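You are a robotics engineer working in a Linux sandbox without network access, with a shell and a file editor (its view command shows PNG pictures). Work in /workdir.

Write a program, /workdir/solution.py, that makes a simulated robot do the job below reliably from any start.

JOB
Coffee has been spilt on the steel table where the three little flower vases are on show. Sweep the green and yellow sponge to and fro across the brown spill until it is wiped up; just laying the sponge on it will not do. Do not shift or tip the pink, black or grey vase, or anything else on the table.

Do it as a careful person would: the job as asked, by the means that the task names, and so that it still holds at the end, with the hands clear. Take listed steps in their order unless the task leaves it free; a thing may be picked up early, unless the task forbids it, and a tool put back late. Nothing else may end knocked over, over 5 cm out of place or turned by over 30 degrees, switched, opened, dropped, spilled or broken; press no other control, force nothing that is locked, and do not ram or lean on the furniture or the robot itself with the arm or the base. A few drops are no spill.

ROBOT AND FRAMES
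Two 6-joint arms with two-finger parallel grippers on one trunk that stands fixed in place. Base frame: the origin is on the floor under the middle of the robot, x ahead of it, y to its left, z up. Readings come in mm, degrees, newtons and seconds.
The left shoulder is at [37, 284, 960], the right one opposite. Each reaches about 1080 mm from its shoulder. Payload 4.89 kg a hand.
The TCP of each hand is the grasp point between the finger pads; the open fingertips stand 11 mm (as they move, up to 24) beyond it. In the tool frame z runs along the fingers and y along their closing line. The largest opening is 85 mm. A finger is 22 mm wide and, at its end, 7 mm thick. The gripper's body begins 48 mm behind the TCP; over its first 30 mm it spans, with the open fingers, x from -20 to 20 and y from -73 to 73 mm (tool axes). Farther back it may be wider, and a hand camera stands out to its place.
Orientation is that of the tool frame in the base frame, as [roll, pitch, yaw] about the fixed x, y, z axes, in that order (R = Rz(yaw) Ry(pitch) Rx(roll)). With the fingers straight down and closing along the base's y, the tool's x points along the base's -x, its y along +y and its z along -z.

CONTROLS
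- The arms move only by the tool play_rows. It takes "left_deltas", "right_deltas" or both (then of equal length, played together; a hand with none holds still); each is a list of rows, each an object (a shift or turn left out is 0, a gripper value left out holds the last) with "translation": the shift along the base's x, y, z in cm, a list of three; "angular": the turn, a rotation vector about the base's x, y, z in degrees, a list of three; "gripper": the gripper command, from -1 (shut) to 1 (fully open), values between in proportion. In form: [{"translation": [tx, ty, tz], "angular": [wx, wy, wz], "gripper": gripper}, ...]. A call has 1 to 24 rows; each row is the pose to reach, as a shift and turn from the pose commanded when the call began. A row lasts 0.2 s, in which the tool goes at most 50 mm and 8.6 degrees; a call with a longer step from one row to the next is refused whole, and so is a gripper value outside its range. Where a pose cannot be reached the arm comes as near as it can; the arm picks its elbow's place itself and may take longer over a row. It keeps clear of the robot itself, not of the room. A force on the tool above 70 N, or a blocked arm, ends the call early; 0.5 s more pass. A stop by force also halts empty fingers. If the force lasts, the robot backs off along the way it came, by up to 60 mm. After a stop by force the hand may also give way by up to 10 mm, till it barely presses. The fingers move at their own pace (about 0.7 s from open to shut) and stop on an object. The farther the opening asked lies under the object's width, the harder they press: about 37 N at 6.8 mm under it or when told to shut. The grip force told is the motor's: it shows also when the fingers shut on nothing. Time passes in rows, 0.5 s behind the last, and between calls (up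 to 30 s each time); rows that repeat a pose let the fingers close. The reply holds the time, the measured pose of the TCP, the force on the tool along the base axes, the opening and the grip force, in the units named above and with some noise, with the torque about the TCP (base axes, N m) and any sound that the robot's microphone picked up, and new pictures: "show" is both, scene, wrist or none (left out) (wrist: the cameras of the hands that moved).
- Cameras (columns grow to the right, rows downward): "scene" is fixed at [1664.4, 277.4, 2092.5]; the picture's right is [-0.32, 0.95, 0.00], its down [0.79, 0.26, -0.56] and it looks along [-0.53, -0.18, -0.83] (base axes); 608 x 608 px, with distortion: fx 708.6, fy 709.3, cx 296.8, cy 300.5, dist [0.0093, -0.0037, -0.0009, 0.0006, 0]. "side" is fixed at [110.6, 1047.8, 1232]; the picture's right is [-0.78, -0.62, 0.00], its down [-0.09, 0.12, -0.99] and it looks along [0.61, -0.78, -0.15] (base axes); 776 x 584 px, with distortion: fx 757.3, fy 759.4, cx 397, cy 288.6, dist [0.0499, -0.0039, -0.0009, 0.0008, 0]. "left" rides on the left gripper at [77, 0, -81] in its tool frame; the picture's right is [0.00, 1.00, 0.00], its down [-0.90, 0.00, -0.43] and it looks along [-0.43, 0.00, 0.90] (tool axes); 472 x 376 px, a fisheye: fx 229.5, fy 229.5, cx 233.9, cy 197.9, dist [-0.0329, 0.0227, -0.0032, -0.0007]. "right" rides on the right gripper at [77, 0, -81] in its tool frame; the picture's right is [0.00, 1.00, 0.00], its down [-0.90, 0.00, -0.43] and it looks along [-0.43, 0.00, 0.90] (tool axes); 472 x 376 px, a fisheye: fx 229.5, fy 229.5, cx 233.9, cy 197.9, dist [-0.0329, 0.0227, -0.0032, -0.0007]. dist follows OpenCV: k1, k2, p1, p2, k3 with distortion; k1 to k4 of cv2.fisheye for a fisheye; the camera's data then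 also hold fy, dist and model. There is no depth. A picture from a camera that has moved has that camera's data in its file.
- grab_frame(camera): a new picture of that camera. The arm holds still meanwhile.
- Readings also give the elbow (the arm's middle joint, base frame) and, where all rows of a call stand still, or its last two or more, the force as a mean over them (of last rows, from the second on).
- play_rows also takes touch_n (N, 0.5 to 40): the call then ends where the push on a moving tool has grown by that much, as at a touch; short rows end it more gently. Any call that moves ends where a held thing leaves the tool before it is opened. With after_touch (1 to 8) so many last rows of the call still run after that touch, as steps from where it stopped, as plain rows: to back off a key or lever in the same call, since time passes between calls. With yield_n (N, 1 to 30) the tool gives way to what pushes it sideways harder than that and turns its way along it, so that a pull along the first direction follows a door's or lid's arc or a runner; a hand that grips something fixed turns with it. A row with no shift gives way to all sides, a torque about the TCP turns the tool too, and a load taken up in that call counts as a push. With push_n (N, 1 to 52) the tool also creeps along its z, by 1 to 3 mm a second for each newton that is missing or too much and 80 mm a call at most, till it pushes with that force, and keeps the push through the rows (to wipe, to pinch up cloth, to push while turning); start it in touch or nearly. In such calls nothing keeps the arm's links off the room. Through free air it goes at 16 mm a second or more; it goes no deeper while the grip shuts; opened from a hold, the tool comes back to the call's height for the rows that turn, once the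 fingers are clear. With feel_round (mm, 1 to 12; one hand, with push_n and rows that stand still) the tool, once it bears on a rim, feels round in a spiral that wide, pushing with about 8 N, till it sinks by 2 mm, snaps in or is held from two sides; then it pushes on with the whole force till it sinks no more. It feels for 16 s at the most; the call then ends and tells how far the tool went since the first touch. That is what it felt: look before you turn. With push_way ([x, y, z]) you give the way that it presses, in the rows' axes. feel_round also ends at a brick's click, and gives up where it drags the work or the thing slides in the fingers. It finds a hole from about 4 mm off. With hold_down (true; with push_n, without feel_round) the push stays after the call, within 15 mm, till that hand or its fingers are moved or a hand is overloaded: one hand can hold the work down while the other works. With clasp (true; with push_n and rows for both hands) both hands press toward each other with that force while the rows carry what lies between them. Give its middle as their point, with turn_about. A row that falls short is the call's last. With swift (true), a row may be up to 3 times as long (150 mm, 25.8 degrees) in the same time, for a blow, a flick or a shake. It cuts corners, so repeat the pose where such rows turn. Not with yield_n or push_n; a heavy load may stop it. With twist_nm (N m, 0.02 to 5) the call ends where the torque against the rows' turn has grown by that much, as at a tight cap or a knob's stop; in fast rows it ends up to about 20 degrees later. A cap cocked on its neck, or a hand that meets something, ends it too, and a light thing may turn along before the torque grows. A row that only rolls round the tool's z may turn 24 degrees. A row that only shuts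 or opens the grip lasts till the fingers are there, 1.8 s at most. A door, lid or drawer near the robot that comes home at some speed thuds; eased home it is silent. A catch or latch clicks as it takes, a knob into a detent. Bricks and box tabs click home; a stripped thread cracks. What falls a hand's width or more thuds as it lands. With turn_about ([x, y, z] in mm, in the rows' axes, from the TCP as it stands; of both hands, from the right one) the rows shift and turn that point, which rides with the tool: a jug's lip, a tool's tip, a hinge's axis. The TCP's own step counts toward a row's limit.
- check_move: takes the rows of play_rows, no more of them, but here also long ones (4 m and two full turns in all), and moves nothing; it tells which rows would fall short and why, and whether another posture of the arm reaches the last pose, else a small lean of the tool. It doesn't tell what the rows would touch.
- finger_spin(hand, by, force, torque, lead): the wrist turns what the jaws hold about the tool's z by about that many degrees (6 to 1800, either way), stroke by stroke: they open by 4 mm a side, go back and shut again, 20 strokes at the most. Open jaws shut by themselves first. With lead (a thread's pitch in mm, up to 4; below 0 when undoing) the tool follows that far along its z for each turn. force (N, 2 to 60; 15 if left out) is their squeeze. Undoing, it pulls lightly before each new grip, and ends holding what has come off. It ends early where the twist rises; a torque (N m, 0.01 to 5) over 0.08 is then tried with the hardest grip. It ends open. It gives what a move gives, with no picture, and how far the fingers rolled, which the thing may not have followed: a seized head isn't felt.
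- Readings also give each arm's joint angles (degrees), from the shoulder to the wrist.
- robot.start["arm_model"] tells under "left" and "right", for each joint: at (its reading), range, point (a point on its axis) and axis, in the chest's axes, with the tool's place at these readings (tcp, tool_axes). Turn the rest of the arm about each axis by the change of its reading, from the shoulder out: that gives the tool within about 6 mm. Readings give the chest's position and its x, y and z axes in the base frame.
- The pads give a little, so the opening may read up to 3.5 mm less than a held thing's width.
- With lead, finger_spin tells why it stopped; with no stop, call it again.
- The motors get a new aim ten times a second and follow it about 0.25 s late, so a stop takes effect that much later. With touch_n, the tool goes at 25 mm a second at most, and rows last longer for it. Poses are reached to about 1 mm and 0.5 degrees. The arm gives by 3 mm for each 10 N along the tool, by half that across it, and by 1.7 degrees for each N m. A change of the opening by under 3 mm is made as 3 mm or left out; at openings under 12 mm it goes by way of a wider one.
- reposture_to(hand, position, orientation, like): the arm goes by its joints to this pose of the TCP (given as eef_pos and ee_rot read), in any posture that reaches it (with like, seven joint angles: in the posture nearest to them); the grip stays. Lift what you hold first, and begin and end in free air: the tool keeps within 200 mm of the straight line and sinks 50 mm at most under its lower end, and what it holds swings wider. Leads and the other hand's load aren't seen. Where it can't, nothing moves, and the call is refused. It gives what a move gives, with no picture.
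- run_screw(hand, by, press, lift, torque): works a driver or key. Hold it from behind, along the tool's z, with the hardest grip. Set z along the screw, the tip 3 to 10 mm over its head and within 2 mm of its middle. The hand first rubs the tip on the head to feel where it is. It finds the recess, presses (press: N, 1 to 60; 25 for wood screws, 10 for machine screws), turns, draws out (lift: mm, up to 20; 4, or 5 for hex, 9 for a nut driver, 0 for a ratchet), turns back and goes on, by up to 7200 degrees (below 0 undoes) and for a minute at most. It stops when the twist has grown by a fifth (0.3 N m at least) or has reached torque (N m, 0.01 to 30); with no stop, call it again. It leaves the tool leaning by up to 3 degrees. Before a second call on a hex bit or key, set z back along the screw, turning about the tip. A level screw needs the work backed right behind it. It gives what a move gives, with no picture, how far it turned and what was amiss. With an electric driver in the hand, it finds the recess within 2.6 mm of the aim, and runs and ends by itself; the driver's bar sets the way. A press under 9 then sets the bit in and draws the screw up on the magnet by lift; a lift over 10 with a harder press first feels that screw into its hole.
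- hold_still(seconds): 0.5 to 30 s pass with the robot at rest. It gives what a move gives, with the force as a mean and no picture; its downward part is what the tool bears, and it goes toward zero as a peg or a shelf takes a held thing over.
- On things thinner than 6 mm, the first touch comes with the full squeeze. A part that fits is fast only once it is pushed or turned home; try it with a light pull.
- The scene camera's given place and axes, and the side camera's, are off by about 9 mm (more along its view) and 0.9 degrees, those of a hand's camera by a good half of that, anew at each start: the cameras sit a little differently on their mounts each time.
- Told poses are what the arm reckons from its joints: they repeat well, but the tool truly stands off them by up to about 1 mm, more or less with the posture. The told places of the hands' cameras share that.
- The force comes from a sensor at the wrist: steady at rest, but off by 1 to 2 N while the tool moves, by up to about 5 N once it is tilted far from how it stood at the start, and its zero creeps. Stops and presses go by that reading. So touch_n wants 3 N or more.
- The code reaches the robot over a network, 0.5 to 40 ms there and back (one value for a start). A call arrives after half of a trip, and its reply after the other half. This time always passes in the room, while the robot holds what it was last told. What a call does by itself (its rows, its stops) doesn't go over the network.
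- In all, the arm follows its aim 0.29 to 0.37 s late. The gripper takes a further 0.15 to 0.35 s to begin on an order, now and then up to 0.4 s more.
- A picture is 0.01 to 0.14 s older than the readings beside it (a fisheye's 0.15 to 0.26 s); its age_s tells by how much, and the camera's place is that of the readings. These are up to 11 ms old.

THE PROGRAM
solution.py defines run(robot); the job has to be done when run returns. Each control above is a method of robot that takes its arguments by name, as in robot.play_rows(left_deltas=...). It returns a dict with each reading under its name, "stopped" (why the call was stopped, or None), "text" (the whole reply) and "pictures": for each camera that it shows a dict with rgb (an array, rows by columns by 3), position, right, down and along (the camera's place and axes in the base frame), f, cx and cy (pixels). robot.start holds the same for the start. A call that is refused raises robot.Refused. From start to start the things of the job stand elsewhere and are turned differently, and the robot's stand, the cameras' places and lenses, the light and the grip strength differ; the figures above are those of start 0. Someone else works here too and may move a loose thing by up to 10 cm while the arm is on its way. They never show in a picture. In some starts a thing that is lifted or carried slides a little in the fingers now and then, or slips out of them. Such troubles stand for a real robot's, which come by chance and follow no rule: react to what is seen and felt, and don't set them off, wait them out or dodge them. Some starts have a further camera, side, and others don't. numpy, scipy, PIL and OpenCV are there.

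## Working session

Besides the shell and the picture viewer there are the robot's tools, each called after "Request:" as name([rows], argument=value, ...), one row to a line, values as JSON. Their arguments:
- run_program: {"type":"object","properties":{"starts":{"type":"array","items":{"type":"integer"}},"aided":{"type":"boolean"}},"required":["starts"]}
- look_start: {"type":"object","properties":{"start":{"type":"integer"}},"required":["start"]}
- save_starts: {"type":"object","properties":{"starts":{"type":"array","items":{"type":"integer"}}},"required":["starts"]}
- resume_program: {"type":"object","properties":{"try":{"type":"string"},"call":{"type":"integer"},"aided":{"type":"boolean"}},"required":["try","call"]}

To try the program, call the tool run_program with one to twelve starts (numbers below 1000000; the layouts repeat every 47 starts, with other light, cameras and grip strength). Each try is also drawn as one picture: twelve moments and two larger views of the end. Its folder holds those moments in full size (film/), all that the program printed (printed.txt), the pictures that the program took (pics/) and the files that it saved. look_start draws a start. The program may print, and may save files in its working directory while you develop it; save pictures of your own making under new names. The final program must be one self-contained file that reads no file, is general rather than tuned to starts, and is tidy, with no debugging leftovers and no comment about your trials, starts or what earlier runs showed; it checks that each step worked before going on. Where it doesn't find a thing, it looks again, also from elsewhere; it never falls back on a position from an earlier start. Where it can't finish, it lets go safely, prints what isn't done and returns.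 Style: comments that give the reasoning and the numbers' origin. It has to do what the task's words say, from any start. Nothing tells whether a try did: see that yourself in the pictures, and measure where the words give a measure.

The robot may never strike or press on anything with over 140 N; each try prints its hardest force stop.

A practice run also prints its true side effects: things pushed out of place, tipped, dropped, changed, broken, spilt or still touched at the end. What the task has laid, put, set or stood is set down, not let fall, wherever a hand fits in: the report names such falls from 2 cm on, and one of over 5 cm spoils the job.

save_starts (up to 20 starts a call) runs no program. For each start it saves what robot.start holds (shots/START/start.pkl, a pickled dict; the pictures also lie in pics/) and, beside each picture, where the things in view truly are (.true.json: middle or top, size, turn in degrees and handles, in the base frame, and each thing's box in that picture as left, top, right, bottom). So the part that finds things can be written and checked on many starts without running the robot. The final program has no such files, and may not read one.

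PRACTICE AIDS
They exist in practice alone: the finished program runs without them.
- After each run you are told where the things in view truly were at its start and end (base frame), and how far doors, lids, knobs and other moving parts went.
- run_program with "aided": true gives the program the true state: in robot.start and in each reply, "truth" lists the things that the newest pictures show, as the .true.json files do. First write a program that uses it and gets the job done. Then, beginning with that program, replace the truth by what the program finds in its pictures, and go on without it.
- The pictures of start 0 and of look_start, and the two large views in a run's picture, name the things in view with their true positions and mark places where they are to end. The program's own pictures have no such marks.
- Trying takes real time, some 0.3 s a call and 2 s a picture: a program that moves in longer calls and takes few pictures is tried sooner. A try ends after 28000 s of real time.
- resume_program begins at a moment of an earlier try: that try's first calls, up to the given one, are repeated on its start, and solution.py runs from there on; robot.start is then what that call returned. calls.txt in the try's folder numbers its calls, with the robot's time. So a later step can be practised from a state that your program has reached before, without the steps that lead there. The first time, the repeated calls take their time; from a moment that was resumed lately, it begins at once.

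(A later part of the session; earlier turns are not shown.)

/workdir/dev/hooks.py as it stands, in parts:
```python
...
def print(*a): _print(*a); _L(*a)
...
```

```bash
cd /workdir; cat dev/main.py
```

```text
"""Wipe spilt coffee off the steel table with the sponge, and put the sponge back.

The spill may lie at the very end of the arms' reach, so the nearer arm wipes with its
hand leaning far forward.  Where that arm cannot take the sponge as it lies, one of the
arms first sets it on a free spot.  After each wipe the sponge is laid down and the
table is looked over again, until no coffee is seen.

Units: mm, degrees, newtons; base frame.  A "place" is the sponge's (x, y, yaw), with yaw
the heading of its long side.
"""
from collections import namedtuple
from itertools import chain, compress, product

import cv2
import numpy as np
from scipy import ndimage
from scipy.optimize import least_squares
from scipy.spatial import cKDTree
from scipy.spatial.transform import Rotation

# ---- The things -----------------------------------------------------------------------
TABLE_GUESS = 850.0        # worktop height to begin with; the first grip feels the true one
LENGTH, WIDTH, THICK = 90.0, 60.0, 32.0     # the kitchen sponge
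SCOURER = 7.0              # thickness of its green top layer

# ---- The hand (from the robot's description) --------------------------------------------
OPEN = 85.0
TIP_OPEN, TIP_HOLDING = 11.0, 21.6   # fingertips beyond the TCP: open, and at the gap HOLD
FINGER_HALF = 11.0
CAMERA = np.array([77.0, 0.0, -81.0])
# Balls (x, y, z, radius; tool axes) round the open fingers, their links, camera and body.
HAND_BALLS = np.array([(0, 44, 0, 8), (0, -44, 0, 8), (0, 55, -60, 18), (0, -55, -60, 18),
                       (85, 0, -90, 20), (0, 0, -100, 45), (0, 0, -200, 50)], float)

# The foam gives about 0.4 N per mm.  15 mm of squeeze hold it with 6 N and leave its
# underside flat; a full squeeze would fold it double.
HOLD = 44.0
HOLD_FORCE = 2.5           # less grip force than this means that the fingers are empty
TIP_CLEARANCE = 4.5        # fingertips over the table while they hold the sponge
HOVER = 70.0               # over the grip: the camera still has the whole sponge in view
CARRY = 25.0               # carried low, so that a slip is no fall
TRAVEL = 220.0             # empty hands cross the table above a bud vase and its flower

# A grip: the hand leans forward by pitch and sideways by lean, and takes the sponge across
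# its width, `back` behind its middle.  Leaning gains reach; at 45 degrees the camera, which
# hangs under the hand, still clears the table.
Grip = namedtuple("Grip", "pitch back lean")
WIPING_GRIP = Grip(45.0, 22.0, 0.0)
CARRYING_GRIPS = [Grip(*g) for g in product((0, 15, 30, 45), (0, 12, 22), (0, -6, 6, -12, 12))]

# A hold: an arm with a grip; flip is 0 or 180, for the end of the sponge that it comes from.
Hold = namedtuple("Hold", "arm grip flip")

# ---- Wiping -----------------------------------------------------------------------------
PRESS = 5.0                # N: lays the foam flat, and is well within what the grip holds
GIVE = 1.3                 # mm that foam and arm together give for each newton
LANE_SPACING = 35.0        # under half the sponge's length, so that the lanes overlap twice
MARGIN = 40.0              # wiped beyond the outline, since a disturbed puddle creeps
KEEP_OFF = 35.0            # from other things, whose mapped outline may be 15 mm too small
STROKE_STEP = 14.0         # mm a row, 70 mm/s: the foam soaks the coffee up, not pushes it
STRAY = 2 * MARGIN         # the sponge cannot have pushed coffee farther from the outline
SPECK = 12.0               # mm2, some five pixels: smaller brown marks are camera grain
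ROUNDS = 8                 # of wiping and looking
ATTEMPTS = 8               # at getting hold of the sponge or bringing it somewhere


class Unfinished(Exception):
    """The job cannot be taken any further."""


class LostHold(Exception):
    """The sponge is not, or no longer, properly in the fingers."""


# ======================================================================================
# Geometry
# ======================================================================================
def unit(heading):
    return np.array([np.cos(np.radians(heading)), np.sin(np.radians(heading))])


def heading_of(vector):
    return float(np.degrees(np.arctan2(vector[1], vector[0])))


def wrapped(angle, period=360.0):
    return (angle + period / 2) % period - period / 2


def hand_axes(yaw, pitch=0.0, lean=0.0):
    """Tool axes: fingers down, leaning by pitch toward yaw, the camera trailing."""
    turn = Rotation.from_euler("ZXY", [yaw, lean, -pitch], degrees=True)
    return turn.as_matrix() @ np.diag([-1.0, 1.0, -1.0])


def tip_drop(axes, tip, gap):
    """How far the lowest corner of the fingertips lies under the TCP."""
    return np.abs(axes[2]) @ [FINGER_HALF, gap / 2 + 7.0, tip]


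def effort(start, goal):
    """The way between two places, a degree counting as a millimetre (a corner's travel)."""
    return np.linalg.norm(goal[:2] - start[:2]) + abs(goal[2] - start[2])


def steps(start, goal, length):
    """Evenly spaced places after the start, up to the goal."""
    return list(np.linspace(start, goal, 1 + int(np.ceil(effort(start, goal) / length)))[1:])


def sponge_points(place, spacing=10.0):
    """Points all over the sponge's footprint."""
    along, across = np.meshgrid(np.linspace(-LENGTH / 2, LENGTH / 2, int(LENGTH / spacing) + 1),
                                np.linspace(-WIDTH / 2, WIDTH / 2, int(WIDTH / spacing) + 1))
    return (place[:2] + along.reshape(-1, 1) * unit(place[2])
            + across.reshape(-1, 1) * unit(place[2] + 90))


def beyond_sponge(points, place, corner=5.0):
    """Signed distance of points from the sponge's outline, a rectangle with round corners."""
    offset = points[..., :2] - place[:2]
    out = np.stack([np.abs(offset @ unit(place[2])) - LENGTH / 2 + corner,
                    np.abs(offset @ unit(place[2] + 90)) - WIDTH / 2 + corner], -1)
    return np.linalg.norm(np.maximum(out, 0), axis=-1) + np.minimum(out.max(-1), 0) - corner


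def patches_of(mask, least):
    """The mask's connected patches of at least so many cells, the largest first."""
    labels, _ = ndimage.label(mask)
    sizes = np.bincount(labels.ravel())[1:]
    return [labels == i + 1 for i in np.argsort(-sizes) if sizes[i] >= least]


class Grid:
    """Square cells on the table."""

    def __init__(self, low, high, cell):
        self.low, self.cell = np.asarray(low, float), cell
        xs, ys = (np.arange(a, b, cell) for a, b in zip(low, high))
        self.points = np.dstack(np.meshgrid(xs, ys, indexing="ij"))

    def at_height(self, z):
        return np.dstack([self.points, np.full(self.points.shape[:2], z)])

    def distance_to(self, mask):
        if not mask.any():
            return np.full(mask.shape, 1e3)
        return ndimage.distance_transform_edt(~mask) * self.cell

    def near(self, points, distance):
        """The cells within this distance of any of the points."""
        return cKDTree(points).query(self.points, distance_upper_bound=distance)[0] <= distance

    def without_specks(self, mask, area):
        return sum(patches_of(mask, area / self.cell ** 2), np.zeros_like(mask))

    def read(self, values, points):
        index = ((np.atleast_2d(points)[:, :2] - self.low) / self.cell).T
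        return ndimage.map_coordinates(values, index, order=1, mode="nearest")


# ======================================================================================
# Seeing
# ======================================================================================
class View:
    """One picture, white-balanced, with its camera model."""

    def __init__(self, picture):
        self.position = np.array(picture["position"], float)
        self.axes = np.array([picture["right"], picture["down"], picture["along"]], float)
        self.on_hand = picture.get("model") == "fisheye"
        self.dist = np.array(picture.get("dist", np.zeros(5)), float)
        self.focal = np.array([picture["f"], picture.get("fy", picture["f"])], float)
        self.centre = np.array([picture["cx"], picture["cy"]], float)
        # Steel, floor and walls are about neutral, so their median gives the colour cast.
        rgb = cv2.GaussianBlur(np.asarray(picture["rgb"]), (0, 0), 0.7).astype(np.float32)
        high, low = rgb.max(2), rgb.min(2)
        neutral = rgb[(high > 50) & (high < 220) & (high - low < 0.25 * high)]
        cast = np.median(neutral / neutral.mean(1, keepdims=True), 0) if len(neutral) else 1.0
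        self.rgb = (rgb / cast).astype(np.float32)

    def project(self, points):
        """Pixels of points, and whether the camera has them in view."""
        x, y, z = np.moveaxis((points - self.position) @ self.axes.T, -1, 0)
        k = self.dist
        if self.on_hand:
            radius = np.maximum(np.hypot(x, y), 1e-9)
            angle = np.arctan2(radius, z)
            scale = angle * np.polyval([k[3], k[2], k[1], k[0], 1], angle ** 2) / radius
            u, v = x * scale, y * scale
            seen = (angle < 1.0) & ~self.behind_fingers(x, y, z)    # 1 rad: the image circle
        else:
            a, b = x / np.maximum(z, 1), y / np.maximum(z, 1)
            r2 = np.minimum(a * a + b * b, 4.0)
            scale = np.polyval([k[4], k[1], k[0], 1], r2)
            u = a * scale + 2 * k[2] * a * b + k[3] * (r2 + 2 * a * a)
            v = b * scale + 2 * k[3] * a * b + k[2] * (r2 + 2 * b * b)
            seen = r2 < 2
        pixels = (np.stack([u, v], -1) * self.focal + self.centre).astype(np.float32)
        size = np.array(self.rgb.shape[1::-1]) - 1
        return pixels, seen & ((pixels >= 0) & (pixels <= size)).all(-1)

    @staticmethod
    def behind_fingers(x, y, z):
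        """Whether rays (camera axes) meet the open gripper, tested in the fingers' near face."""
        inward, forward = 0.90 * y + 0.43 * z, -0.43 * y + 0.90 * z     # tool -x and z
        run = (CAMERA[0] - FINGER_HALF) / np.maximum(inward, 1e-6)
        depth, side = CAMERA[2] + run * forward, np.abs(run * x)
        return (depth < TIP_OPEN + 8) & ((side > 26) | (depth < -30))

    def rays(self, pixels):
        lens = np.array([[self.focal[0], 0, self.centre[0]], [0, self.focal[1], self.centre[1]],
                         [0, 0, 1]])
        undistort = cv2.fisheye.undistortPoints if self.on_hand else cv2.undistortPoints
        flat = undistort(np.asarray(pixels, float).reshape(-1, 1, 2), lens, self.dist)[:, 0]
        return np.c_[flat, np.ones(len(flat))] @ self.axes

    def on_level(self, rays, z):
        return self.position + rays * ((z - self.position[2]) / np.minimum(rays[:, 2:], -1e-3))

    def colours(self, points):
        """Hue (degrees), saturation, brightness (0..1) and visibility of a grid of points."""
        pixels, seen = self.project(points)
        rgb = cv2.remap(self.rgb, pixels, None, cv2.INTER_LINEAR)
        return (*cv2.split(cv2.cvtColor(rgb / 255, cv2.COLOR_RGB2HSV)), seen)

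    def green(self):
        """The scourer's pixels: patches that are plainly green somewhere and faintly all over.

        The index is 0 on steel and foam and over 0.15 on the scourer, but half that where
        the scourer is soiled or seen at a slant.
        """
        red, green, blue = cv2.split(self.rgb)
        index = np.where(green > blue + 2, (green - red) / (green + red + 20), 0)
        core, extent = (ndimage.binary_opening(index > least, np.ones((3, 3)))
                        for least in (0.07, 0.045))
        return ndimage.binary_propagation(core, mask=extent)

    def yellow(self):
        hue, saturation, _ = cv2.split(cv2.cvtColor(self.rgb / 255, cv2.COLOR_RGB2HSV))
        return (hue > 40) & (hue < 75) & (saturation > 0.3)


def sponge_in(view, table, rough=False):
    """The sponge's place in a picture, or None: a green patch with the scourer's outline.

    For a rough find the outline may be ragged (glare, a finger before it), but then yellow
    foam has to show beside it.
    """
    top = table + THICK
    by_foam = ndimage.binary_dilation(view.yellow(), iterations=3)
    contours, _ = cv2.findContours(view.green().astype(np.uint8), cv2.RETR_EXTERNAL,
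                                   cv2.CHAIN_APPROX_NONE)
    found = []
    for contour in contours:
        if len(contour) < 25:
            continue
        rays = view.rays(contour[::1 + len(contour) // 150, 0])
        outline = view.on_level(rays, top)[:, :2].astype(np.float32)
        middle, sides, angle = cv2.minAreaRect(outline)
        if not (0.7 * LENGTH < max(sides) < 1.6 * LENGTH and 0.6 * WIDTH < min(sides) < 1.7 * WIDTH
                and 300 < middle[0] < 1300 and abs(middle[1]) < 1200):
            continue

        def misfit(p):
            # The outline is that of the green layer's top or of its side.  The height may
            # give by a few mm, which takes up the error of the camera's mount.
            level = top + 6 * np.tanh(p[3] / 6)
            upper, lower = (beyond_sponge(view.on_level(rays, level - depth), p[:3])
                            for depth in (0.5, SCOURER))
            return np.append(np.minimum(upper, lower) + 0.5, p[3] / 2)

        fit = min((least_squares(misfit, [*middle, angle + turn, 0.0], loss="soft_l1")
                   for turn in (0, 90)), key=lambda f: f.cost)
        error = np.percentile(np.abs(fit.fun), 80)
        away = view.position - [*middle, top]
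        pixel = away @ away / away[2] / view.focal[0]       # its length on the sponge's top
        ragged = rough and error < 12 and by_foam[contour[:, 0, 1], contour[:, 0, 0]].mean() > 0.15
        if error < min(2 + 1.5 * pixel, 8) or ragged:
            found.append((error, fit.x[:3]))
    return min(found, key=lambda f: f[0])[1] if found else None


def scourer_mark(view):
    """Middle and width (pixels) of the held sponge's scourer in the hand's picture, or None."""
    for patch in patches_of(view.green(), 300)[:1]:
        rows, columns = np.nonzero(patch)
        return np.array([columns.mean(), rows.mean(), np.ptp(columns)])
    return None


def coffee_in(view, points):
    """Which table points look like coffee, and which plainly like bare steel.

    Coffee is orange-brown (hue 17 to 42), from dark to nearly white in a lamp's glare; the
    pink and red things lie under that hue and the foam over it.  Deep coffee turns reddish,
    but only inside a brown rim, hence the filling.
    """
    hue, saturation, value, seen = view.colours(points)
    least = np.where(value > 0.85, 0.14, 0.24)
    brown = seen & (hue > 17) & (hue < 42) & (saturation > least) & (value > 0.08)
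    brown = ndimage.binary_fill_holes(brown)
    return brown, seen & ~brown & (saturation < 0.12) & (value < 0.88)


def spill_in(view, table, rough=False):
    """Middle of the largest compact brown patch within the arms' range, or None.

    For a rough find a part will do (glare may hide the rest), else it takes a palm's worth.
    """
    grid = Grid((400, -800), (1200, 800), 4.0)
    brown, _ = coffee_in(view, grid.at_height(table))
< truncated lines 314-628 >
...ge_points(place)).min() > 1.5 * KEEP_OFF
                and beyond_sponge(self.outline[::5], place).min() > 1.5 * MARGIN)

    def resting_places(self):
        """Free places where the wiping arm can take the sponge, the nearest first.

        None lies nearer to the robot than the sponge or the spill did: so far there is table.
        """
        wiper = self.nearest(self.spill)
        front = min(self.outline[:, 0].min(), *(p[0] for p in [self.place, *self.trail]))
        places = []
        for x, y, turn in product(np.arange(front, self.spill[0], 30),
                                  self.spill[1] + np.arange(-330, 331, 30), (-30, 0, 30)):
            yaw = wiper.heading_to(np.array([x, y])) + turn
            place = np.array([x, y, self.place[2] + wrapped(yaw - self.place[2], 180)])
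            hold = self.wiping_hold(place)
            # 25 mm of spare reach allow for the sponge not landing just there.
            if hold is not None and self.is_free(place) and self.spare(hold, place) > 25:
                places.append(place)
        return sorted(places, key=lambda place: effort(self.place, place))

    def route(self, hold, start, goal):
        """Places that lead to the goal, no nearer to things than KEEP_OFF or than either end is.

        The way is straight, or else the farther end is left or entered from the robot's side.
        Returns None where neither will do.
        """
        least = min(KEEP_OFF, self.room(hold, start), self.room(hold, goal)) - 4
        near, far = sorted((start, goal), key=lambda place: place[0])
        middle, corner = (start + goal) / 2, np.array([near[0], far[1], far[2]])
        for bend in (0.0, 0.5, 1.0):
            via = middle + bend * (corner - middle)
            way = steps(start, via, 20) + steps(via, goal, 20)
            if all(self.room(hold, place) >= least for place in way):
                return way
        return None

    def plan_carry(self, goals):
        """The easiest (hold, goal) that brings the sponge to one of the goals, or None."""
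        holds = [Hold(*h) for h in product(self.arms, CARRYING_GRIPS, (0.0, 180.0))]
        takes = sorted(((self.cost(h, self.place), h) for h in holds), key=lambda t: t[0])
        best, best_cost = None, np.inf
        for goal in goals:
            way = 0.2 * effort(self.place, goal)
            for taking, hold in takes:
                if taking + way >= best_cost:
                    break
                total = max(taking, self.cost(hold, goal)) + way
                if total < best_cost and self.route(hold, self.place, goal) is not None:
                    best, best_cost = (hold, goal), total
        return best

    def plan_lanes(self, hold):
        """Strokes across the coffee as lists of places, the lane nearest to the robot first.

        The sponge points away from the arm, for reach, and sweeps sideways, so that the drag
        bears on the fingers' faces.  A lane bends back where reach or room runs out.
        """
        heading = hold.arm.heading_to(self.spots.mean(0))
        ahead, aside = unit(heading), unit(heading + 90)
        yaw = self.place[2] + wrapped(heading - hold.flip - self.place[2])
        depth, side = self.spots @ ahead, self.spots @ aside

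        def settle(u, v):
            for back in np.arange(0, LANE_SPACING + 10, 2.0):
                place = np.append((u - back) * ahead + v * aside, yaw)
                if self.spare(hold, place) >= 0 and self.room(hold, place) >= KEEP_OFF:
                    return place
            return None

        near, far = depth.min() - MARGIN + LENGTH / 2, depth.max() + MARGIN - LENGTH / 2
        if far < near:
            near = far = (near + far) / 2
        lanes = []
        for u in np.linspace(near, far, 1 + int(np.ceil((far - near) / LANE_SPACING))):
            met = side[np.abs(depth - u) < LENGTH / 2]
            if not len(met):
                continue
            # At least a sponge's width of stroke, and the margin beyond the coffee.
            middle = (met.min() + met.max()) / 2
            half = max(np.ptp(met) / 2 + MARGIN - WIDTH / 2, WIDTH / 2)
            count = 1 + int(np.ceil(2 * half / STROKE_STEP))
            lane = [settle(u, v) for v in np.linspace(middle - half, middle + half, count)]
            for usable in patches_of([place is not None for place in lane], 2)[:1]:
                lanes.append(list(compress(lane, usable)))
        return lanes

    def landing(self, hold, first):
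        """A place short of the first lane to come down on: foam pressed into a puddle splashes."""
        landing = first
        for back in np.arange(10, 100, 10.0):
            place = first - np.append(back * unit(first[2] + hold.flip), 0)
            if beyond_sponge(self.spots, landing).min() > 0 or self.room(hold, place) < KEEP_OFF:
                break
            landing = place
        return landing

    # ---- Handling the sponge ----------------------------------------------------------
    def line_up(self, hold):
        """Hover over the sponge and check its place: someone may have moved it meanwhile."""
        position, axes = self.hand_pose(hold, self.place, HOVER)
        self.travel(hold.arm, *hold.arm.raised(position, axes, position[2]))
        seen = sponge_in(self.view(hold.arm.side), self.table, rough=True)
        if seen is None:
            raise LostHold("the sponge is not under the hand")
        ahead, aside = unit(self.place[2]), unit(self.place[2] + 90)
        shift, turn = seen[:2] - self.place[:2], wrapped(seen[2] - self.place[2], 180)
        if abs(shift @ ahead) > 24 or abs(shift @ aside) > 16 or abs(turn) > 8:
            self.place = self.place + (*shift, turn)
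            raise LostHold("the sponge has moved")
        # This slanted view is the better one sideways, and only as good lengthwise.
        self.place = self.place + (*(shift - ahead * (shift @ ahead) / 2), 0)

    def take(self, hold):
        """Grip the sponge where it lies.  Raises LostHold if it is not there or not caught."""
        arm = hold.arm
        self.line_up(hold)
        position, axes = self.hand_pose(hold, self.place)
        drop = tip_drop(axes, TIP_OPEN, OPEN)
        self.hold, self.mark = hold, None
        if arm.move((np.append(position[:2], self.table + THICK + drop + 12), axes), step=15):
            raise LostHold("the hand was stopped above the sponge")

        # Down round it by feel.  The first time the open fingertips go on to the table.
        bottom = position[2] if self.table_felt else self.table + drop - 15
        touched = arm.move((np.append(position[:2], bottom), axes), step=4, touch_n=4)
        level = arm.pose()[0][2] - drop
        if touched and (self.table_felt or level > self.table + THICK / 3):
            raise LostHold("a finger met something on the way down")
        if not self.table_felt:
            if not touched:
                raise LostHold("no table was felt beside the sponge")
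            self.table, self.table_felt = level, True
            arm.move(self.hand_pose(hold, self.place, 4), step=10)
            arm.move(self.hand_pose(hold, self.place), step=10)

        arm.rest(gap=HOLD)
        arm.rest()
        self.mark = scourer_mark(self.view(arm.side))
        if arm.read("finger_force") < HOLD_FORCE or self.mark is None:
            raise LostHold("the fingers closed on nothing")
        self.trail.append(self.place)

    def check_hold(self, stopped=None, look=False):
        """Raise LostHold if a move was cut short, or the sponge has gone or slid."""
        arm = self.hold.arm
        if stopped:
            raise LostHold(stopped)
        if arm.read("finger_force") < HOLD_FORCE:
            raise LostHold("the grip force is gone")
        if look:
            # 25 pixels are some 8 mm at the sponge's near end.
            mark = scourer_mark(self.view(arm.side))
            if mark is None or np.abs(mark - self.mark).max() > 25:
                raise LostHold("the sponge has slid in the fingers")

    def held_place(self):
        """Where the sponge is, going by the hand that holds it."""
        position, axes = self.hold.arm.pose()
        yaw = heading_of(axes[:, 1]) - 90
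        return np.append(position[:2] + self.hold.grip.back * unit(yaw),
                         self.place[2] + wrapped(yaw - self.hold.flip - self.place[2]))

    def carry(self, goal, lift=0.0):
        """Lift the held sponge, bring it over the goal and lower it to `lift` over the table."""
        hold, start = self.hold, self.held_place()
        way = self.route(hold, start, goal)
        if way is None:
            raise LostHold("there is no clear way with this hold")
        self.check_hold(hold.arm.move(self.hand_pose(hold, start, CARRY), step=10))
        self.check_hold(hold.arm.move(*(self.hand_pose(hold, p, CARRY) for p in way), step=24))
        self.check_hold(hold.arm.move(self.hand_pose(hold, goal, lift), step=8))

    def release(self):
        """Set down what the hand holds, if anything, open it and lift it off."""
        if self.hold is None:
            return
        arm = self.hold.arm
        self.place = self.held_place()
        position, axes = self.hand_pose(self.hold, self.place)
        if arm.read("finger_force") >= HOLD_FORCE and arm.pose()[0][2] > position[2] + 4:
            arm.move((position, axes), step=4, touch_n=6)
        arm.rest(gap=OPEN)
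        self.hold = None
        position, axes = arm.pose()
        arm.move(arm.raised(position, axes, position[2] + 40), step=14)

    def relocate(self, plan):
        hold, goal = plan
        print(f"{hold.arm.side} hand moves the sponge from {self.place.round()} to {goal.round()}")
        self.take(hold)
        self.carry(goal)
        self.release()

    def recover(self, trouble):
        print(f"taking the sponge anew: {trouble}")
        self.release()
        self.locate_sponge()

    # ---- Wiping -----------------------------------------------------------------------
    def bear_down(self, place, lift, zero):
        """The height at which the sponge presses with PRESS newtons, found from `lift` on."""
        arm = self.hold.arm
        for _ in range(4):
            pose = self.hand_pose(self.hold, place, lift)
            self.check_hold(arm.move(*[pose] * 4, step=6, pressing=True))
            missing = PRESS - (arm.read("contact_force")[2] - zero)
            tips = TIP_CLEARANCE + lift + arm.pose()[0][2] - pose[0][2]
            lower = min(missing * GIVE, tips - 2.0)         # the fingertips stay off the steel
            if abs(lower) < 1.0:
                break
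            lift -= np.clip(lower, -4, 4)
        if missing > PRESS - 1.5:
            raise LostHold("the sponge does not bear on the table")
        return lift

    def wipe(self, lanes):
        """Sweep each lane to and fro, outward and then back: a pass leaves a third of the film."""
        hold, arm = self.hold, self.hold.arm
        here = self.landing(hold, lanes[0][0])
        self.carry(here, lift=12.0)
        arm.rest()
        zero = arm.read("contact_force")[2]
        lift = self.bear_down(here, 0.0, zero)
        self.check_hold(look=True)
        for lane in lanes + lanes[::-1]:
            if effort(here, lane[-1]) < effort(here, lane[0]):
                lane = lane[::-1]
            approach = self.route(hold, here, lane[0])
            if approach is None:
                continue
            way = [self.hand_pose(hold, place, lift) for place in approach + lane[1:] + lane[-2::-1]]
            self.check_hold(arm.move(*way, step=STROKE_STEP + 1, pressing=True))
            here = lane[0]
            if abs(arm.read("contact_force")[2] - zero - PRESS) > PRESS / 2:
                lift = self.bear_down(here, lift, zero)
            self.check_hold(look=True)

    def wipe_once(self):
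        """Get the sponge into the wiping hand, wipe what was seen, and lay the sponge aside."""
        self.locate_sponge()
        for _ in range(ATTEMPTS):
            try:
                hold = self.wiping_hold(self.place)
                lanes = [] if hold is None else self.plan_lanes(hold)
                if hold is not None and not lanes:
                    raise Unfinished("the coffee that is left is out of reach")
                if hold is None or self.route(hold, self.place, self.landing(hold, lanes[0][0])) is None:
                    plan = self.plan_carry(self.resting_places())
                    if plan is None:
                        raise Unfinished("the sponge lies where no hand can take it")
                    self.relocate(plan)
                    self.locate_sponge(self.nearest(self.spill))
                    continue
                aside = [self.place] if self.is_free(self.place) else self.resting_places()
                self.take(hold)
                self.wipe(lanes)
                self.carry(aside[0] if aside else self.place)
                self.release()
                return
            except LostHold as trouble:
                self.recover(trouble)
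        raise Unfinished("the sponge could not be held")

    def clean(self):
        """Wipe and look again until no coffee is seen."""
        self.spill = self.find(spill_in, "the spill")
        self.look_over_table()
        self.spill = self.spots.mean(0)
        for _ in range(ROUNDS):
            self.wipe_once()
            self.look_over_table()
            if not len(self.spots):
                return
        raise Unfinished("some coffee is left")

    def put_back(self):
        """Return the sponge to within half of what counts as out of place (50 mm, 30 degrees)."""
        self.release()
        if not self.trail:
            return
        self.locate_sponge()
        for _ in range(ATTEMPTS):
            way = self.trail[0] - self.place
            way[2] = wrapped(way[2])
            if np.linalg.norm(way[:2]) < 25 and abs(way[2]) < 15:
                return
            # Where no one hold does for the whole way, it goes as far as one will do.
            plans = (self.plan_carry([self.place + part * way]) for part in (1, 0.9, 0.75, 0.5, 0.25))
            plan = next(filter(None, plans), None)
            if plan is None:
                break
            try:
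                self.relocate(plan)
                self.locate_sponge()
            except LostHold as trouble:
                self.recover(trouble)
        raise Unfinished("the sponge could not be put back")

    def withdraw(self):
        self.release()
        for arm in self.arms:
            self.park(arm)


def run(robot):
    job = Job(robot)
    for step, outcome in ((job.clean, "the coffee is wiped up"),
                          (job.put_back, "the sponge lies in its place"),
                          (job.withdraw, "the hands are clear")):
        try:
            step()
            print(outcome)
        except (Unfinished, robot.Refused) as reason:
            print(f"not done: {reason}")
```

```bash
cd /workdir; cat dev/hooks.py; cat dev/build.sh; cat dev/after.py; cat dev/pic.py; ls runs
```

```text
# ---------------- development hooks ----------------
import pickle as _pk, sys as _sys
_n=[0]
_log=open('log.txt','w')
_print=print
def _L(*a): _print(*a,file=_log,flush=True)
def print(*a): _print(*a); _L(*a)
_play=Arm.play
def _logged(self,poses,gap=None,pressing=False,**o):
    out=_play(self,poses,gap=gap,pressing=pressing,**o); r=self.reply; d=self.side
    f=_sys._getframe(1); names=[]
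    while f and len(names)<3:
        if f.f_code.co_name not in('move','rest','fly','travel'): names.append(f.f_code.co_name)
        f=f.f_back
    err=np.array(r[d+'_eef_pos'])-poses[-1][0]
    _L(f"  . {r['t']:6.1f} {d[0]} {'<'.join(names[:2]):26s} n{len(poses):2d} {r[d+'_eef_pos']} {[round(a) for a in r[d+'_ee_rot']]} e{err.round(1).tolist()} F{r[d+'_contact_force']} g{r[d+'_finger_gap']}/{r[d+'_finger_force']} el{r[d+'_joint angles'][3]:.0f}",out or '')
    return out
Arm.play=_logged
_vi=View.__init__
def _vinit(self,p): _vi(self,p); self.picture=p
View.__init__=_vinit
_oi=Obstacles.__init__
def _oinit(self,left,right,middle,table,free):
    _oi(self,left,right,middle,table,free); views=left+right
    _pk.dump(dict(pics=[v.picture for v in views],middle=middle,table=table,free=free),open(f'survey{_n[0]}.pkl','wb')); _n[0]+=1
Obstacles.__init__=_oinit
_sp=sponge_in
def sponge_in(view,table,rough=False):
    p=_sp(view,table,rough); _L('  sponge_in',rough,view.position.round(),None if p is None else p.round(1),'table',round(table,1)); return p
_hm=scourer_mark
def scourer_mark(v):
    m=_hm(v); _L('  mark',None if m is None else m.round(0)); return m
_pl=Job.plan_lanes
def _plan(self,h):
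    L=_pl(self,h); _pk.dump(L,open(f'lanes{_n[0]-1}.pkl','wb')); _L('  lanes',[(l[0].round().tolist(),l[-1].round().tolist()) for l in L]); return L
Job.plan_lanes=_plan
_tk=Job.take
def _take(self,h):
    _L('  take',h.arm.side,h.grip,h.flip,self.place.round(1)); return _tk(self,h)
Job.take=_take
cat /workdir/dev/main.py /workdir/dev/hooks.py > /workdir/solution.py
from vw import *
import os
tiles=[]
for d in sys.argv[2:]:
    s=int(re.search(r'start(\d+)',d).group(1)); V=V_of(s)
    fs=sorted(glob.glob(d+'/survey*.pkl'),key=lambda f:int(re.search(r'survey(\d+)',f).group(1)))
    if fs: pics=pickle.load(open(fs[-1],'rb'))['pics']; vs=[M.View(p) for p in pics]
    else:
        import pic as P
        # the last survey: the two pairs of slanted hand pictures
        raise SystemExit('no survey in '+d)
    g=M.Grid(V+(-290,-290),V+(40,40),1.3)
    ims=[ortho(v,g,850).astype(np.float32) for v in vs]
    med=np.median(ims,0); grey=med.mean(2,keepdims=True)
    chroma=np.sort([(i[...,0]-i[...,2])/(i[...,0]+i[...,2]+20) for i in ims],0)[1]
    c=cv2.applyColorMap((np.clip(chroma/0.15,0,1)*255).astype(np.uint8),cv2.COLORMAP_INFERNO)[...,::-1]
    t=np.hstack([up(ims[0].astype(np.uint8)),up(ims[2].astype(np.uint8)),up(c)]); t=np.ascontiguousarray(t)
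    cv2.putText(t,f'{s} ({len(fs)})',(5,20),0,0.7,(255,255,0),2); tiles.append(t)
if len(tiles)%2: tiles.append(np.zeros_like(tiles[0]))
Image.fromarray(np.vstack([np.hstack(tiles[i:i+2]) for i in range(0,len(tiles),2)])).save(sys.argv[1])
import json,numpy as np,sys
sys.path.insert(0,'/workdir/dev')
from PIL import Image
import main as M
def pic(f):
    j=json.load(open(f.replace('.png','.json')))
    j=dict(j); j['rgb']=np.array(Image.open(f).convert('RGB'))
    return j
def view(f): return M.View(pic(f))
004_start15
005_start15
006_start1
006_start31
006_start37
006_start9
007_start47
007_start48
007_start49
007_start50
007_start51
007_start52
007_start53
007_start54
007_start55
007_start56
007_start57
007_start58
008_start59
008_start60
008_start61
008_start62
008_start63
008_start64
008_start65
008_start66
008_start67
008_start68
008_start69
008_start70
009_start71
009_start72
009_start73
009_start74
009_start75
009_start76
009_start77
009_start78
009_start79
009_start80
009_start81
009_start82
010_start116
010_start122
010_start129
010_start2
010_start3
010_start31
010_start37
010_start95
011_start0
011_start10
011_start11
011_start12
011_start13
011_start14
011_start16
011_start4
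011_start5
011_start6
011_start7
011_start8
012_start17
012_start18
012_start19
012_start20
012_start21
012_start22
012_start23
012_start24
012_start25
012_start26
012_start27
012_start29
```

```bash
cd /workdir; sed -n 310,632p dev/main.py
```

```text
    """
    grid = Grid((400, -800), (1200, 800), 4.0)
    brown, _ = coffee_in(view, grid.at_height(table))
    least = (1000 if rough else 3000) / grid.cell ** 2
    for patch in patches_of(ndimage.binary_opening(brown, iterations=2), least):
        # What stands up from the table (wood, jars) is drawn out to the grid's border.
        if patch.sum() == patch[3:-3, 3:-3].sum():
            return grid.points[patch].mean(0)
    return None


def coffee_spots(views, middle, table, outline=None):
    """Table points, 1.5 mm apart, where the views agree that there is coffee.

    The steel mirrors everything, but a mirror image falls elsewhere on the table for each
    camera.  Brown things that stand on the table do not, so only the spill itself counts:
    at first the largest patch, and later what lies in and around its outline.
    """
    grid = Grid(middle - 220, middle + 220, 1.5)
    brown, bare = zip(*(coffee_in(view, grid.at_height(table)) for view in views))
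    near = [grid.distance_to(b) < 8 for b in brown]            # the cameras differ by that
    votes = np.sum(near, 0)
    denials = np.sum([b & ~n for b, n in zip(bare, near)], 0)
    coffee = np.any(brown, 0) & (votes >= 2) & (votes > denials)
    if outline is None:
        return grid.points[sum(patches_of(coffee, 1)[:1], np.zeros_like(coffee))]
    return grid.points[grid.without_specks(coffee, SPECK) & grid.near(outline, STRAY)]


class Obstacles:
    """Where coloured things stand round the spill, from the two hands' views of it.

    A thing stands where both hands see its colour, and no view denies it, at three heights
    or more.  Deep coffee passes that test too, so points known to be free are left out.
    """

    def __init__(self, left, right, middle, table, free):
        self.grid = Grid(middle - (500, 800), middle + (300, 500), 4.0)
        levels = 0
        for height in range(10, 125, 10):
            agreed = True
            for views in (left, right):
                shown = False
                for view in views:
                    hue, saturation, value, seen = view.colours(self.grid.at_height(table + height))
                    # Red and pink, and blue where it is deeper than mirrored daylight.
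                    least = np.select([(hue < 19) | (hue > 280), hue > 190], [0.22, 0.4], 1.0)
                    agreed = agreed & (((saturation > least) & (value > 0.1)) | ~seen)
                    shown = shown | seen
                agreed = agreed & shown
            levels = levels + agreed
        # Under a fingernail's area, 150 mm2, it is only two mirror images that cross.
        things = self.grid.without_specks((levels >= 3) & ~self.grid.near(free, 12), 150)
        self.distances = self.grid.distance_to(things)

    def distance(self, points):
        return self.grid.read(self.distances, points)


# ======================================================================================
# Moving
# ======================================================================================
class Arm:
    """One arm: its reach, and moves to poses given in the base frame."""

    def __init__(self, robot, side):
        self.robot, self.side, self.reply = robot, side, robot.start
        self.mirror = np.array([1.0, 1.0 if side == "left" else -1.0, 1.0])
        model = robot.start["arm_model"][side]
        joints = np.array(model["point"], float) + robot.start["chest position"]
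        tcp = np.array(model["tcp"], float) + robot.start["chest position"]
        across = np.array(model["axis"][1], float)
        self.base = joints[0]
        in_plane = joints - np.outer(joints @ across, across)
        # Upper arm and forearm in line, less 5 mm, which keeps the elbow bent by 13 degrees.
        self.stretch = (np.linalg.norm(in_plane[3] - in_plane[1])
                        + np.linalg.norm(in_plane[4] - in_plane[3]) - 5.0)
        self.offset = abs((joints[5] - joints[0]) @ across)     # of the hand from the arm's plane
        self.wrist = abs((joints[6] - joints[5]) @ model["axis"][5])
        self.hand = abs((tcp - joints[5]) @ model["axis"][6])
        self.aim = self.pose()
        self.parked = False

    def read(self, name):
        return np.array(self.reply[f"{self.side}_{name}"], float)

    def pose(self):
        return (self.read("eef_pos"),
                Rotation.from_euler("xyz", self.read("ee_rot"), degrees=True).as_matrix())

    def heading_to(self, point):
        return heading_of(point[:2] - self.base[:2])

    def forearm_end(self, position, axes):
        """Where the forearm ends with the tool in this pose (the arm's inverse kinematics)."""
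        fingers = axes[:, 2] * self.mirror
        knuckle = (position - self.base) * self.mirror - self.hand * fingers
        radius = np.sqrt(max(knuckle[0] ** 2 + knuckle[1] ** 2 - self.offset ** 2, 1.0))
        plane = heading_of(knuckle) + heading_of((radius, self.offset))
        across = np.append(unit(plane + 90), 0.0)
        link = np.cross(fingers, across)
        end = knuckle + self.offset * across - self.wrist * link / np.linalg.norm(link)
        return self.base + end * self.mirror

    def spare(self, position, axes):
        """Reach left over in this pose; negative where the arm is too short."""
        return self.stretch - np.linalg.norm(self.forearm_end(position, axes) - self.base)

    def play(self, poses, gap=None, pressing=False, **options):
        """Play poses as rows.  Returns why the robot stopped early, or None.

        Rows count from the commanded pose.  In free air that is the measured one; under a
        load the arm gives way, so there the last aim is carried on.
        """
        for first in range(0, len(poses), 24):
            position, axes = self.aim if pressing else self.pose()
            batch = poses[first:first + 24]
            rows = [{"translation": ((p - position) / 10).tolist(),
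                     "angular": Rotation.from_matrix(a @ axes.T).as_rotvec(degrees=True).tolist()}
                    for p, a in batch]
            if gap is not None:
                rows = [dict(row, gripper=2 * gap / OPEN - 1) for row in rows]
            self.reply = self.robot.play_rows(**{f"{self.side}_deltas": rows}, **options)
            self.parked = False
            self.aim = self.pose() if self.reply["stopped"] else batch[-1]
            if self.reply["stopped"]:
                return self.reply["stopped"]
        return None

    def move(self, *targets, step=42.0, pressing=False, **options):
        """Go through the target poses in straight lines, at most `step` mm a row."""
        position, axes = self.aim if pressing else self.pose()
        poses = []
        for goal, goal_axes in targets:
            turn = Rotation.from_matrix(goal_axes @ axes.T).as_rotvec(degrees=True)
            count = int(np.ceil(max(np.linalg.norm(goal - position) / step,
                                    np.linalg.norm(turn) / min(7.5, step / 4), 0.5)))
            poses += [(position + (goal - position) * i / count,
                       Rotation.from_rotvec(turn * i / count, degrees=True).as_matrix() @ axes)
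                      for i in range(1, count + 1)]
            position, axes = goal, goal_axes
        return self.play(poses, pressing=pressing, **options)

    def rest(self, gap=None):
        """Stand still for a few rows: the fingers get there, and the force comes as a mean."""
        return self.play([self.aim] * 3, gap=gap, pressing=True)

    def raised(self, position, axes, z):
        """This pose at height z, drawn in toward the base as far as the reach demands."""
        position = np.append(position[:2], z)
        while self.spare(position, axes) < 0 and np.linalg.norm((position - self.base)[:2]) > 400:
            position[:2] -= 5 * unit(self.heading_to(position))
        return position, axes


# ======================================================================================
# The job
# ======================================================================================
class Job:
    def __init__(self, robot):
        self.robot = robot
        self.arms = [Arm(robot, "left"), Arm(robot, "right")]
        self.table, self.table_felt = TABLE_GUESS, False
        self.place = None           # where the sponge lies, its yaw followed through all turns
        self.trail = []             # the places where it was taken; the first is its home
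        self.hold = None            # the Hold on it, from when the fingers go down round it
        self.mark = None            # how that hold looked at first
        self.spill = None           # middle of the spill
        self.outline = None         # all points where coffee has been seen
        self.spots = None           # those of the last look
        self.obstacles = None

    # ---- Empty hands ------------------------------------------------------------------
    def travel(self, arm, position, axes):
        """Bring the empty hand to a pose by way of the travel height; the other makes room."""
        for other in self.arms:
            if other is not arm:
                self.park(other)
        self.fly(arm, position, axes)

    def fly(self, arm, position, axes):
        here, here_axes = arm.pose()
        safe = self.table + TRAVEL
        way = [arm.raised(here, here_axes, safe)] if here[2] < safe - 10 else []
        if position[2] < safe - 10:
            way.append(arm.raised(position, axes, safe))
        stopped = arm.move(*way, (position, axes), gap=OPEN)
        if stopped:
            raise Unfinished(f"the {arm.side} arm was stopped in free air ({stopped})")

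    def park(self, arm):
        """Straight ahead of its own shoulder, short of the table and clear of the other arm."""
        if not arm.parked:
            self.fly(arm, np.array([arm.base[0] + 460, arm.base[1], self.table + 250]),
                     hand_axes(0))
            arm.parked = True

    def look_at(self, arm, point, slant=12.0, swing=0.0):
        """A picture of a point on the table, as steep as the reach allows but `slant` at least.

        The point is kept 16 degrees ahead of the fingers' line, mid-picture and clear of them.
        `swing` takes the hand round it, outward from the robot.
        """
        yaw = arm.heading_to(point) - swing * arm.mirror[1]
        for slant in np.arange(slant, 66, 3.0):
            axes = hand_axes(yaw, max(slant - 16, 0))
            camera = axes @ CAMERA
            behind = (TRAVEL + camera[2]) * np.tan(np.radians(slant))
            position = np.append(point[:2] - behind * unit(yaw) - camera[:2], self.table + TRAVEL)
            if arm.spare(position, axes) > 5:
                break
        self.travel(arm, *arm.raised(position, axes, position[2]))
        return self.view(arm.side)

    def view(self, camera):
        return View(self.robot.grab_frame(camera=camera)["pictures"][camera])

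    def nearest(self, point):
        return min(self.arms, key=lambda arm: np.linalg.norm(point[:2] - arm.base[:2]))

    # ---- Looking ----------------------------------------------------------------------
    def overviews(self):
        """Pictures of the table: from the fixed cameras, then from the hands all along it."""
        for name in ("scene", "side"):
            if name in self.robot.start["pictures"]:
                for arm in self.arms:
                    self.park(arm)
                yield self.view(name)
        for y, x in product((0, -300, 300, -600, 600), (800, 1000)):
            point = np.array([x, y], float)
            yield self.look_at(self.nearest(point), point, 30)

    def find(self, detect, what, last=None, arm=None):
        """Measure something from near with a hand's camera: where it was, else where it shows.

        The fixed cameras' mounts put them off by up to 50 mm on the table, so they only hint.
        """
        hints = (detect(view, self.table, rough=True) for view in self.overviews())
        for hint in chain([last], hints):
            if hint is None:
                continue
            for looker, swing in ((arm, 0), (None, 30), (None, 0)):
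                view = self.look_at(looker or self.nearest(hint), hint, swing=swing)
                seen = detect(view, self.table)
                if seen is not None:
                    if np.linalg.norm(seen[:2] - hint[:2]) < 50:
                        return seen
                    hint = seen             # so far off the middle, a finger may hide a part
        raise Unfinished(f"{what} was not found")

    def locate_sponge(self, arm=None):
        seen = self.find(sponge_in, "the sponge", self.place, arm)
        if self.place is not None:
            # A picture cannot tell the sponge's ends apart; its last place can.
            seen[2] = self.place[2] + wrapped(seen[2] - self.place[2], 180)
        self.place = seen

    def look_over_table(self):
        """Map the coffee and the things round it, from four sides that span 110 degrees."""
        left, right = ([self.look_at(arm, self.spill, 30), self.look_at(arm, self.spill, 45, 35)]
                       for arm in self.arms)
        spots = coffee_spots(left + right, self.spill, self.table, self.outline)
        if self.outline is None:
            if not len(spots):
                raise Unfinished("the spill could not be made out from near")
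            self.outline = spots
        free = np.vstack([self.outline, *map(sponge_points, self.trail)])
        self.obstacles = Obstacles(left, right, self.spill, self.table, free)
        if self.trail:
            # Soiled foam and the shadow at a vase's foot are brown as well.
            spots = spots[(beyond_sponge(spots, self.place) > 25)
                          & (self.obstacles.distance(spots) > 15)]
            self.outline = np.vstack([self.outline, spots])
        self.spots = spots
        print(f"coffee seen: {len(spots) * 1.5 ** 2:.0f} mm2")

    # ---- Planning ---------------------------------------------------------------------
    def hand_pose(self, hold, place, lift=0.0):
        """The tool's pose when it holds the sponge at this place, `lift` over the table."""
        yaw = place[2] + hold.flip
        axes = hand_axes(yaw, hold.grip.pitch, hold.grip.lean)
        z = self.table + TIP_CLEARANCE + tip_drop(axes, TIP_HOLDING, HOLD) + lift
        return np.append(place[:2] - hold.grip.back * unit(yaw), z), axes

    def spare(self, hold, place, lift=0.0):
        return hold.arm.spare(*self.hand_pose(hold, place, lift))

    def room(self, hold, place):
        """How far the sponge, the open fingers, the camera and the wrist are from other things."""
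        position, axes = self.hand_pose(hold, place)
        hand = self.obstacles.distance(position + HAND_BALLS[:, :3] @ axes.T) - HAND_BALLS[:, 3]
        return min(hand.min(), self.obstacles.distance(sponge_points(place)).min())

    def cost(self, hold, place):
        """How awkward a hold is at this place, or infinity where it cannot be had."""
        grip, yaw = hold.grip, wrapped(place[2] + hold.flip)
        # The hand comes from the robot's side, never from among the things beyond.
        if abs(wrapped(yaw - hold.arm.heading_to(place))) > 100 or (grip.pitch and abs(yaw) > 92):
            return np.inf
        spare = min(self.spare(hold, place, lift) for lift in (0, CARRY + 15))
        if spare < 0:
            return np.inf
        cramped = max(KEEP_OFF - self.room(hold, place), 0)
        return (0.4 * grip.pitch + 0.5 * grip.back + 4 * abs(grip.lean)
                + max(25 - spare, 0) + 5 * cramped)

    def wiping_hold(self, place):
        """The hold for wiping on a sponge at this place, or None where it cannot be had."""
        arm = self.nearest(self.spill)
        turn = wrapped(place[2] - arm.heading_to(place))
        hold = Hold(arm, WIPING_GRIP, 0.0 if abs(turn) < 90 else 180.0)
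        usable = (abs(wrapped(turn, 180)) < 65 and np.isfinite(self.cost(hold, place))
                  and self.room(hold, place) > KEEP_OFF / 2)
        return hold if usable else None

    def is_free(self, place):
        """Whether the sponge can lie here: off other things, and not hiding any of the spill."""
        return (self.obstacles.distance(sponge_points(place)).min() > 1.5 * KEEP_OFF
                and beyond_sponge(self.outline[::5], place).min() > 1.5 * MARGIN)

    def resting_places(self):
        """Free places where the wiping arm can take the sponge, the nearest first.
```

```bash
cd /workdir/dev; python after.py /tmp/a.png ../runs/012_*; python -c "
from PIL import Image; print(Image.open('/tmp/a.png').size)"
```

```text
(1524, 1524)
```

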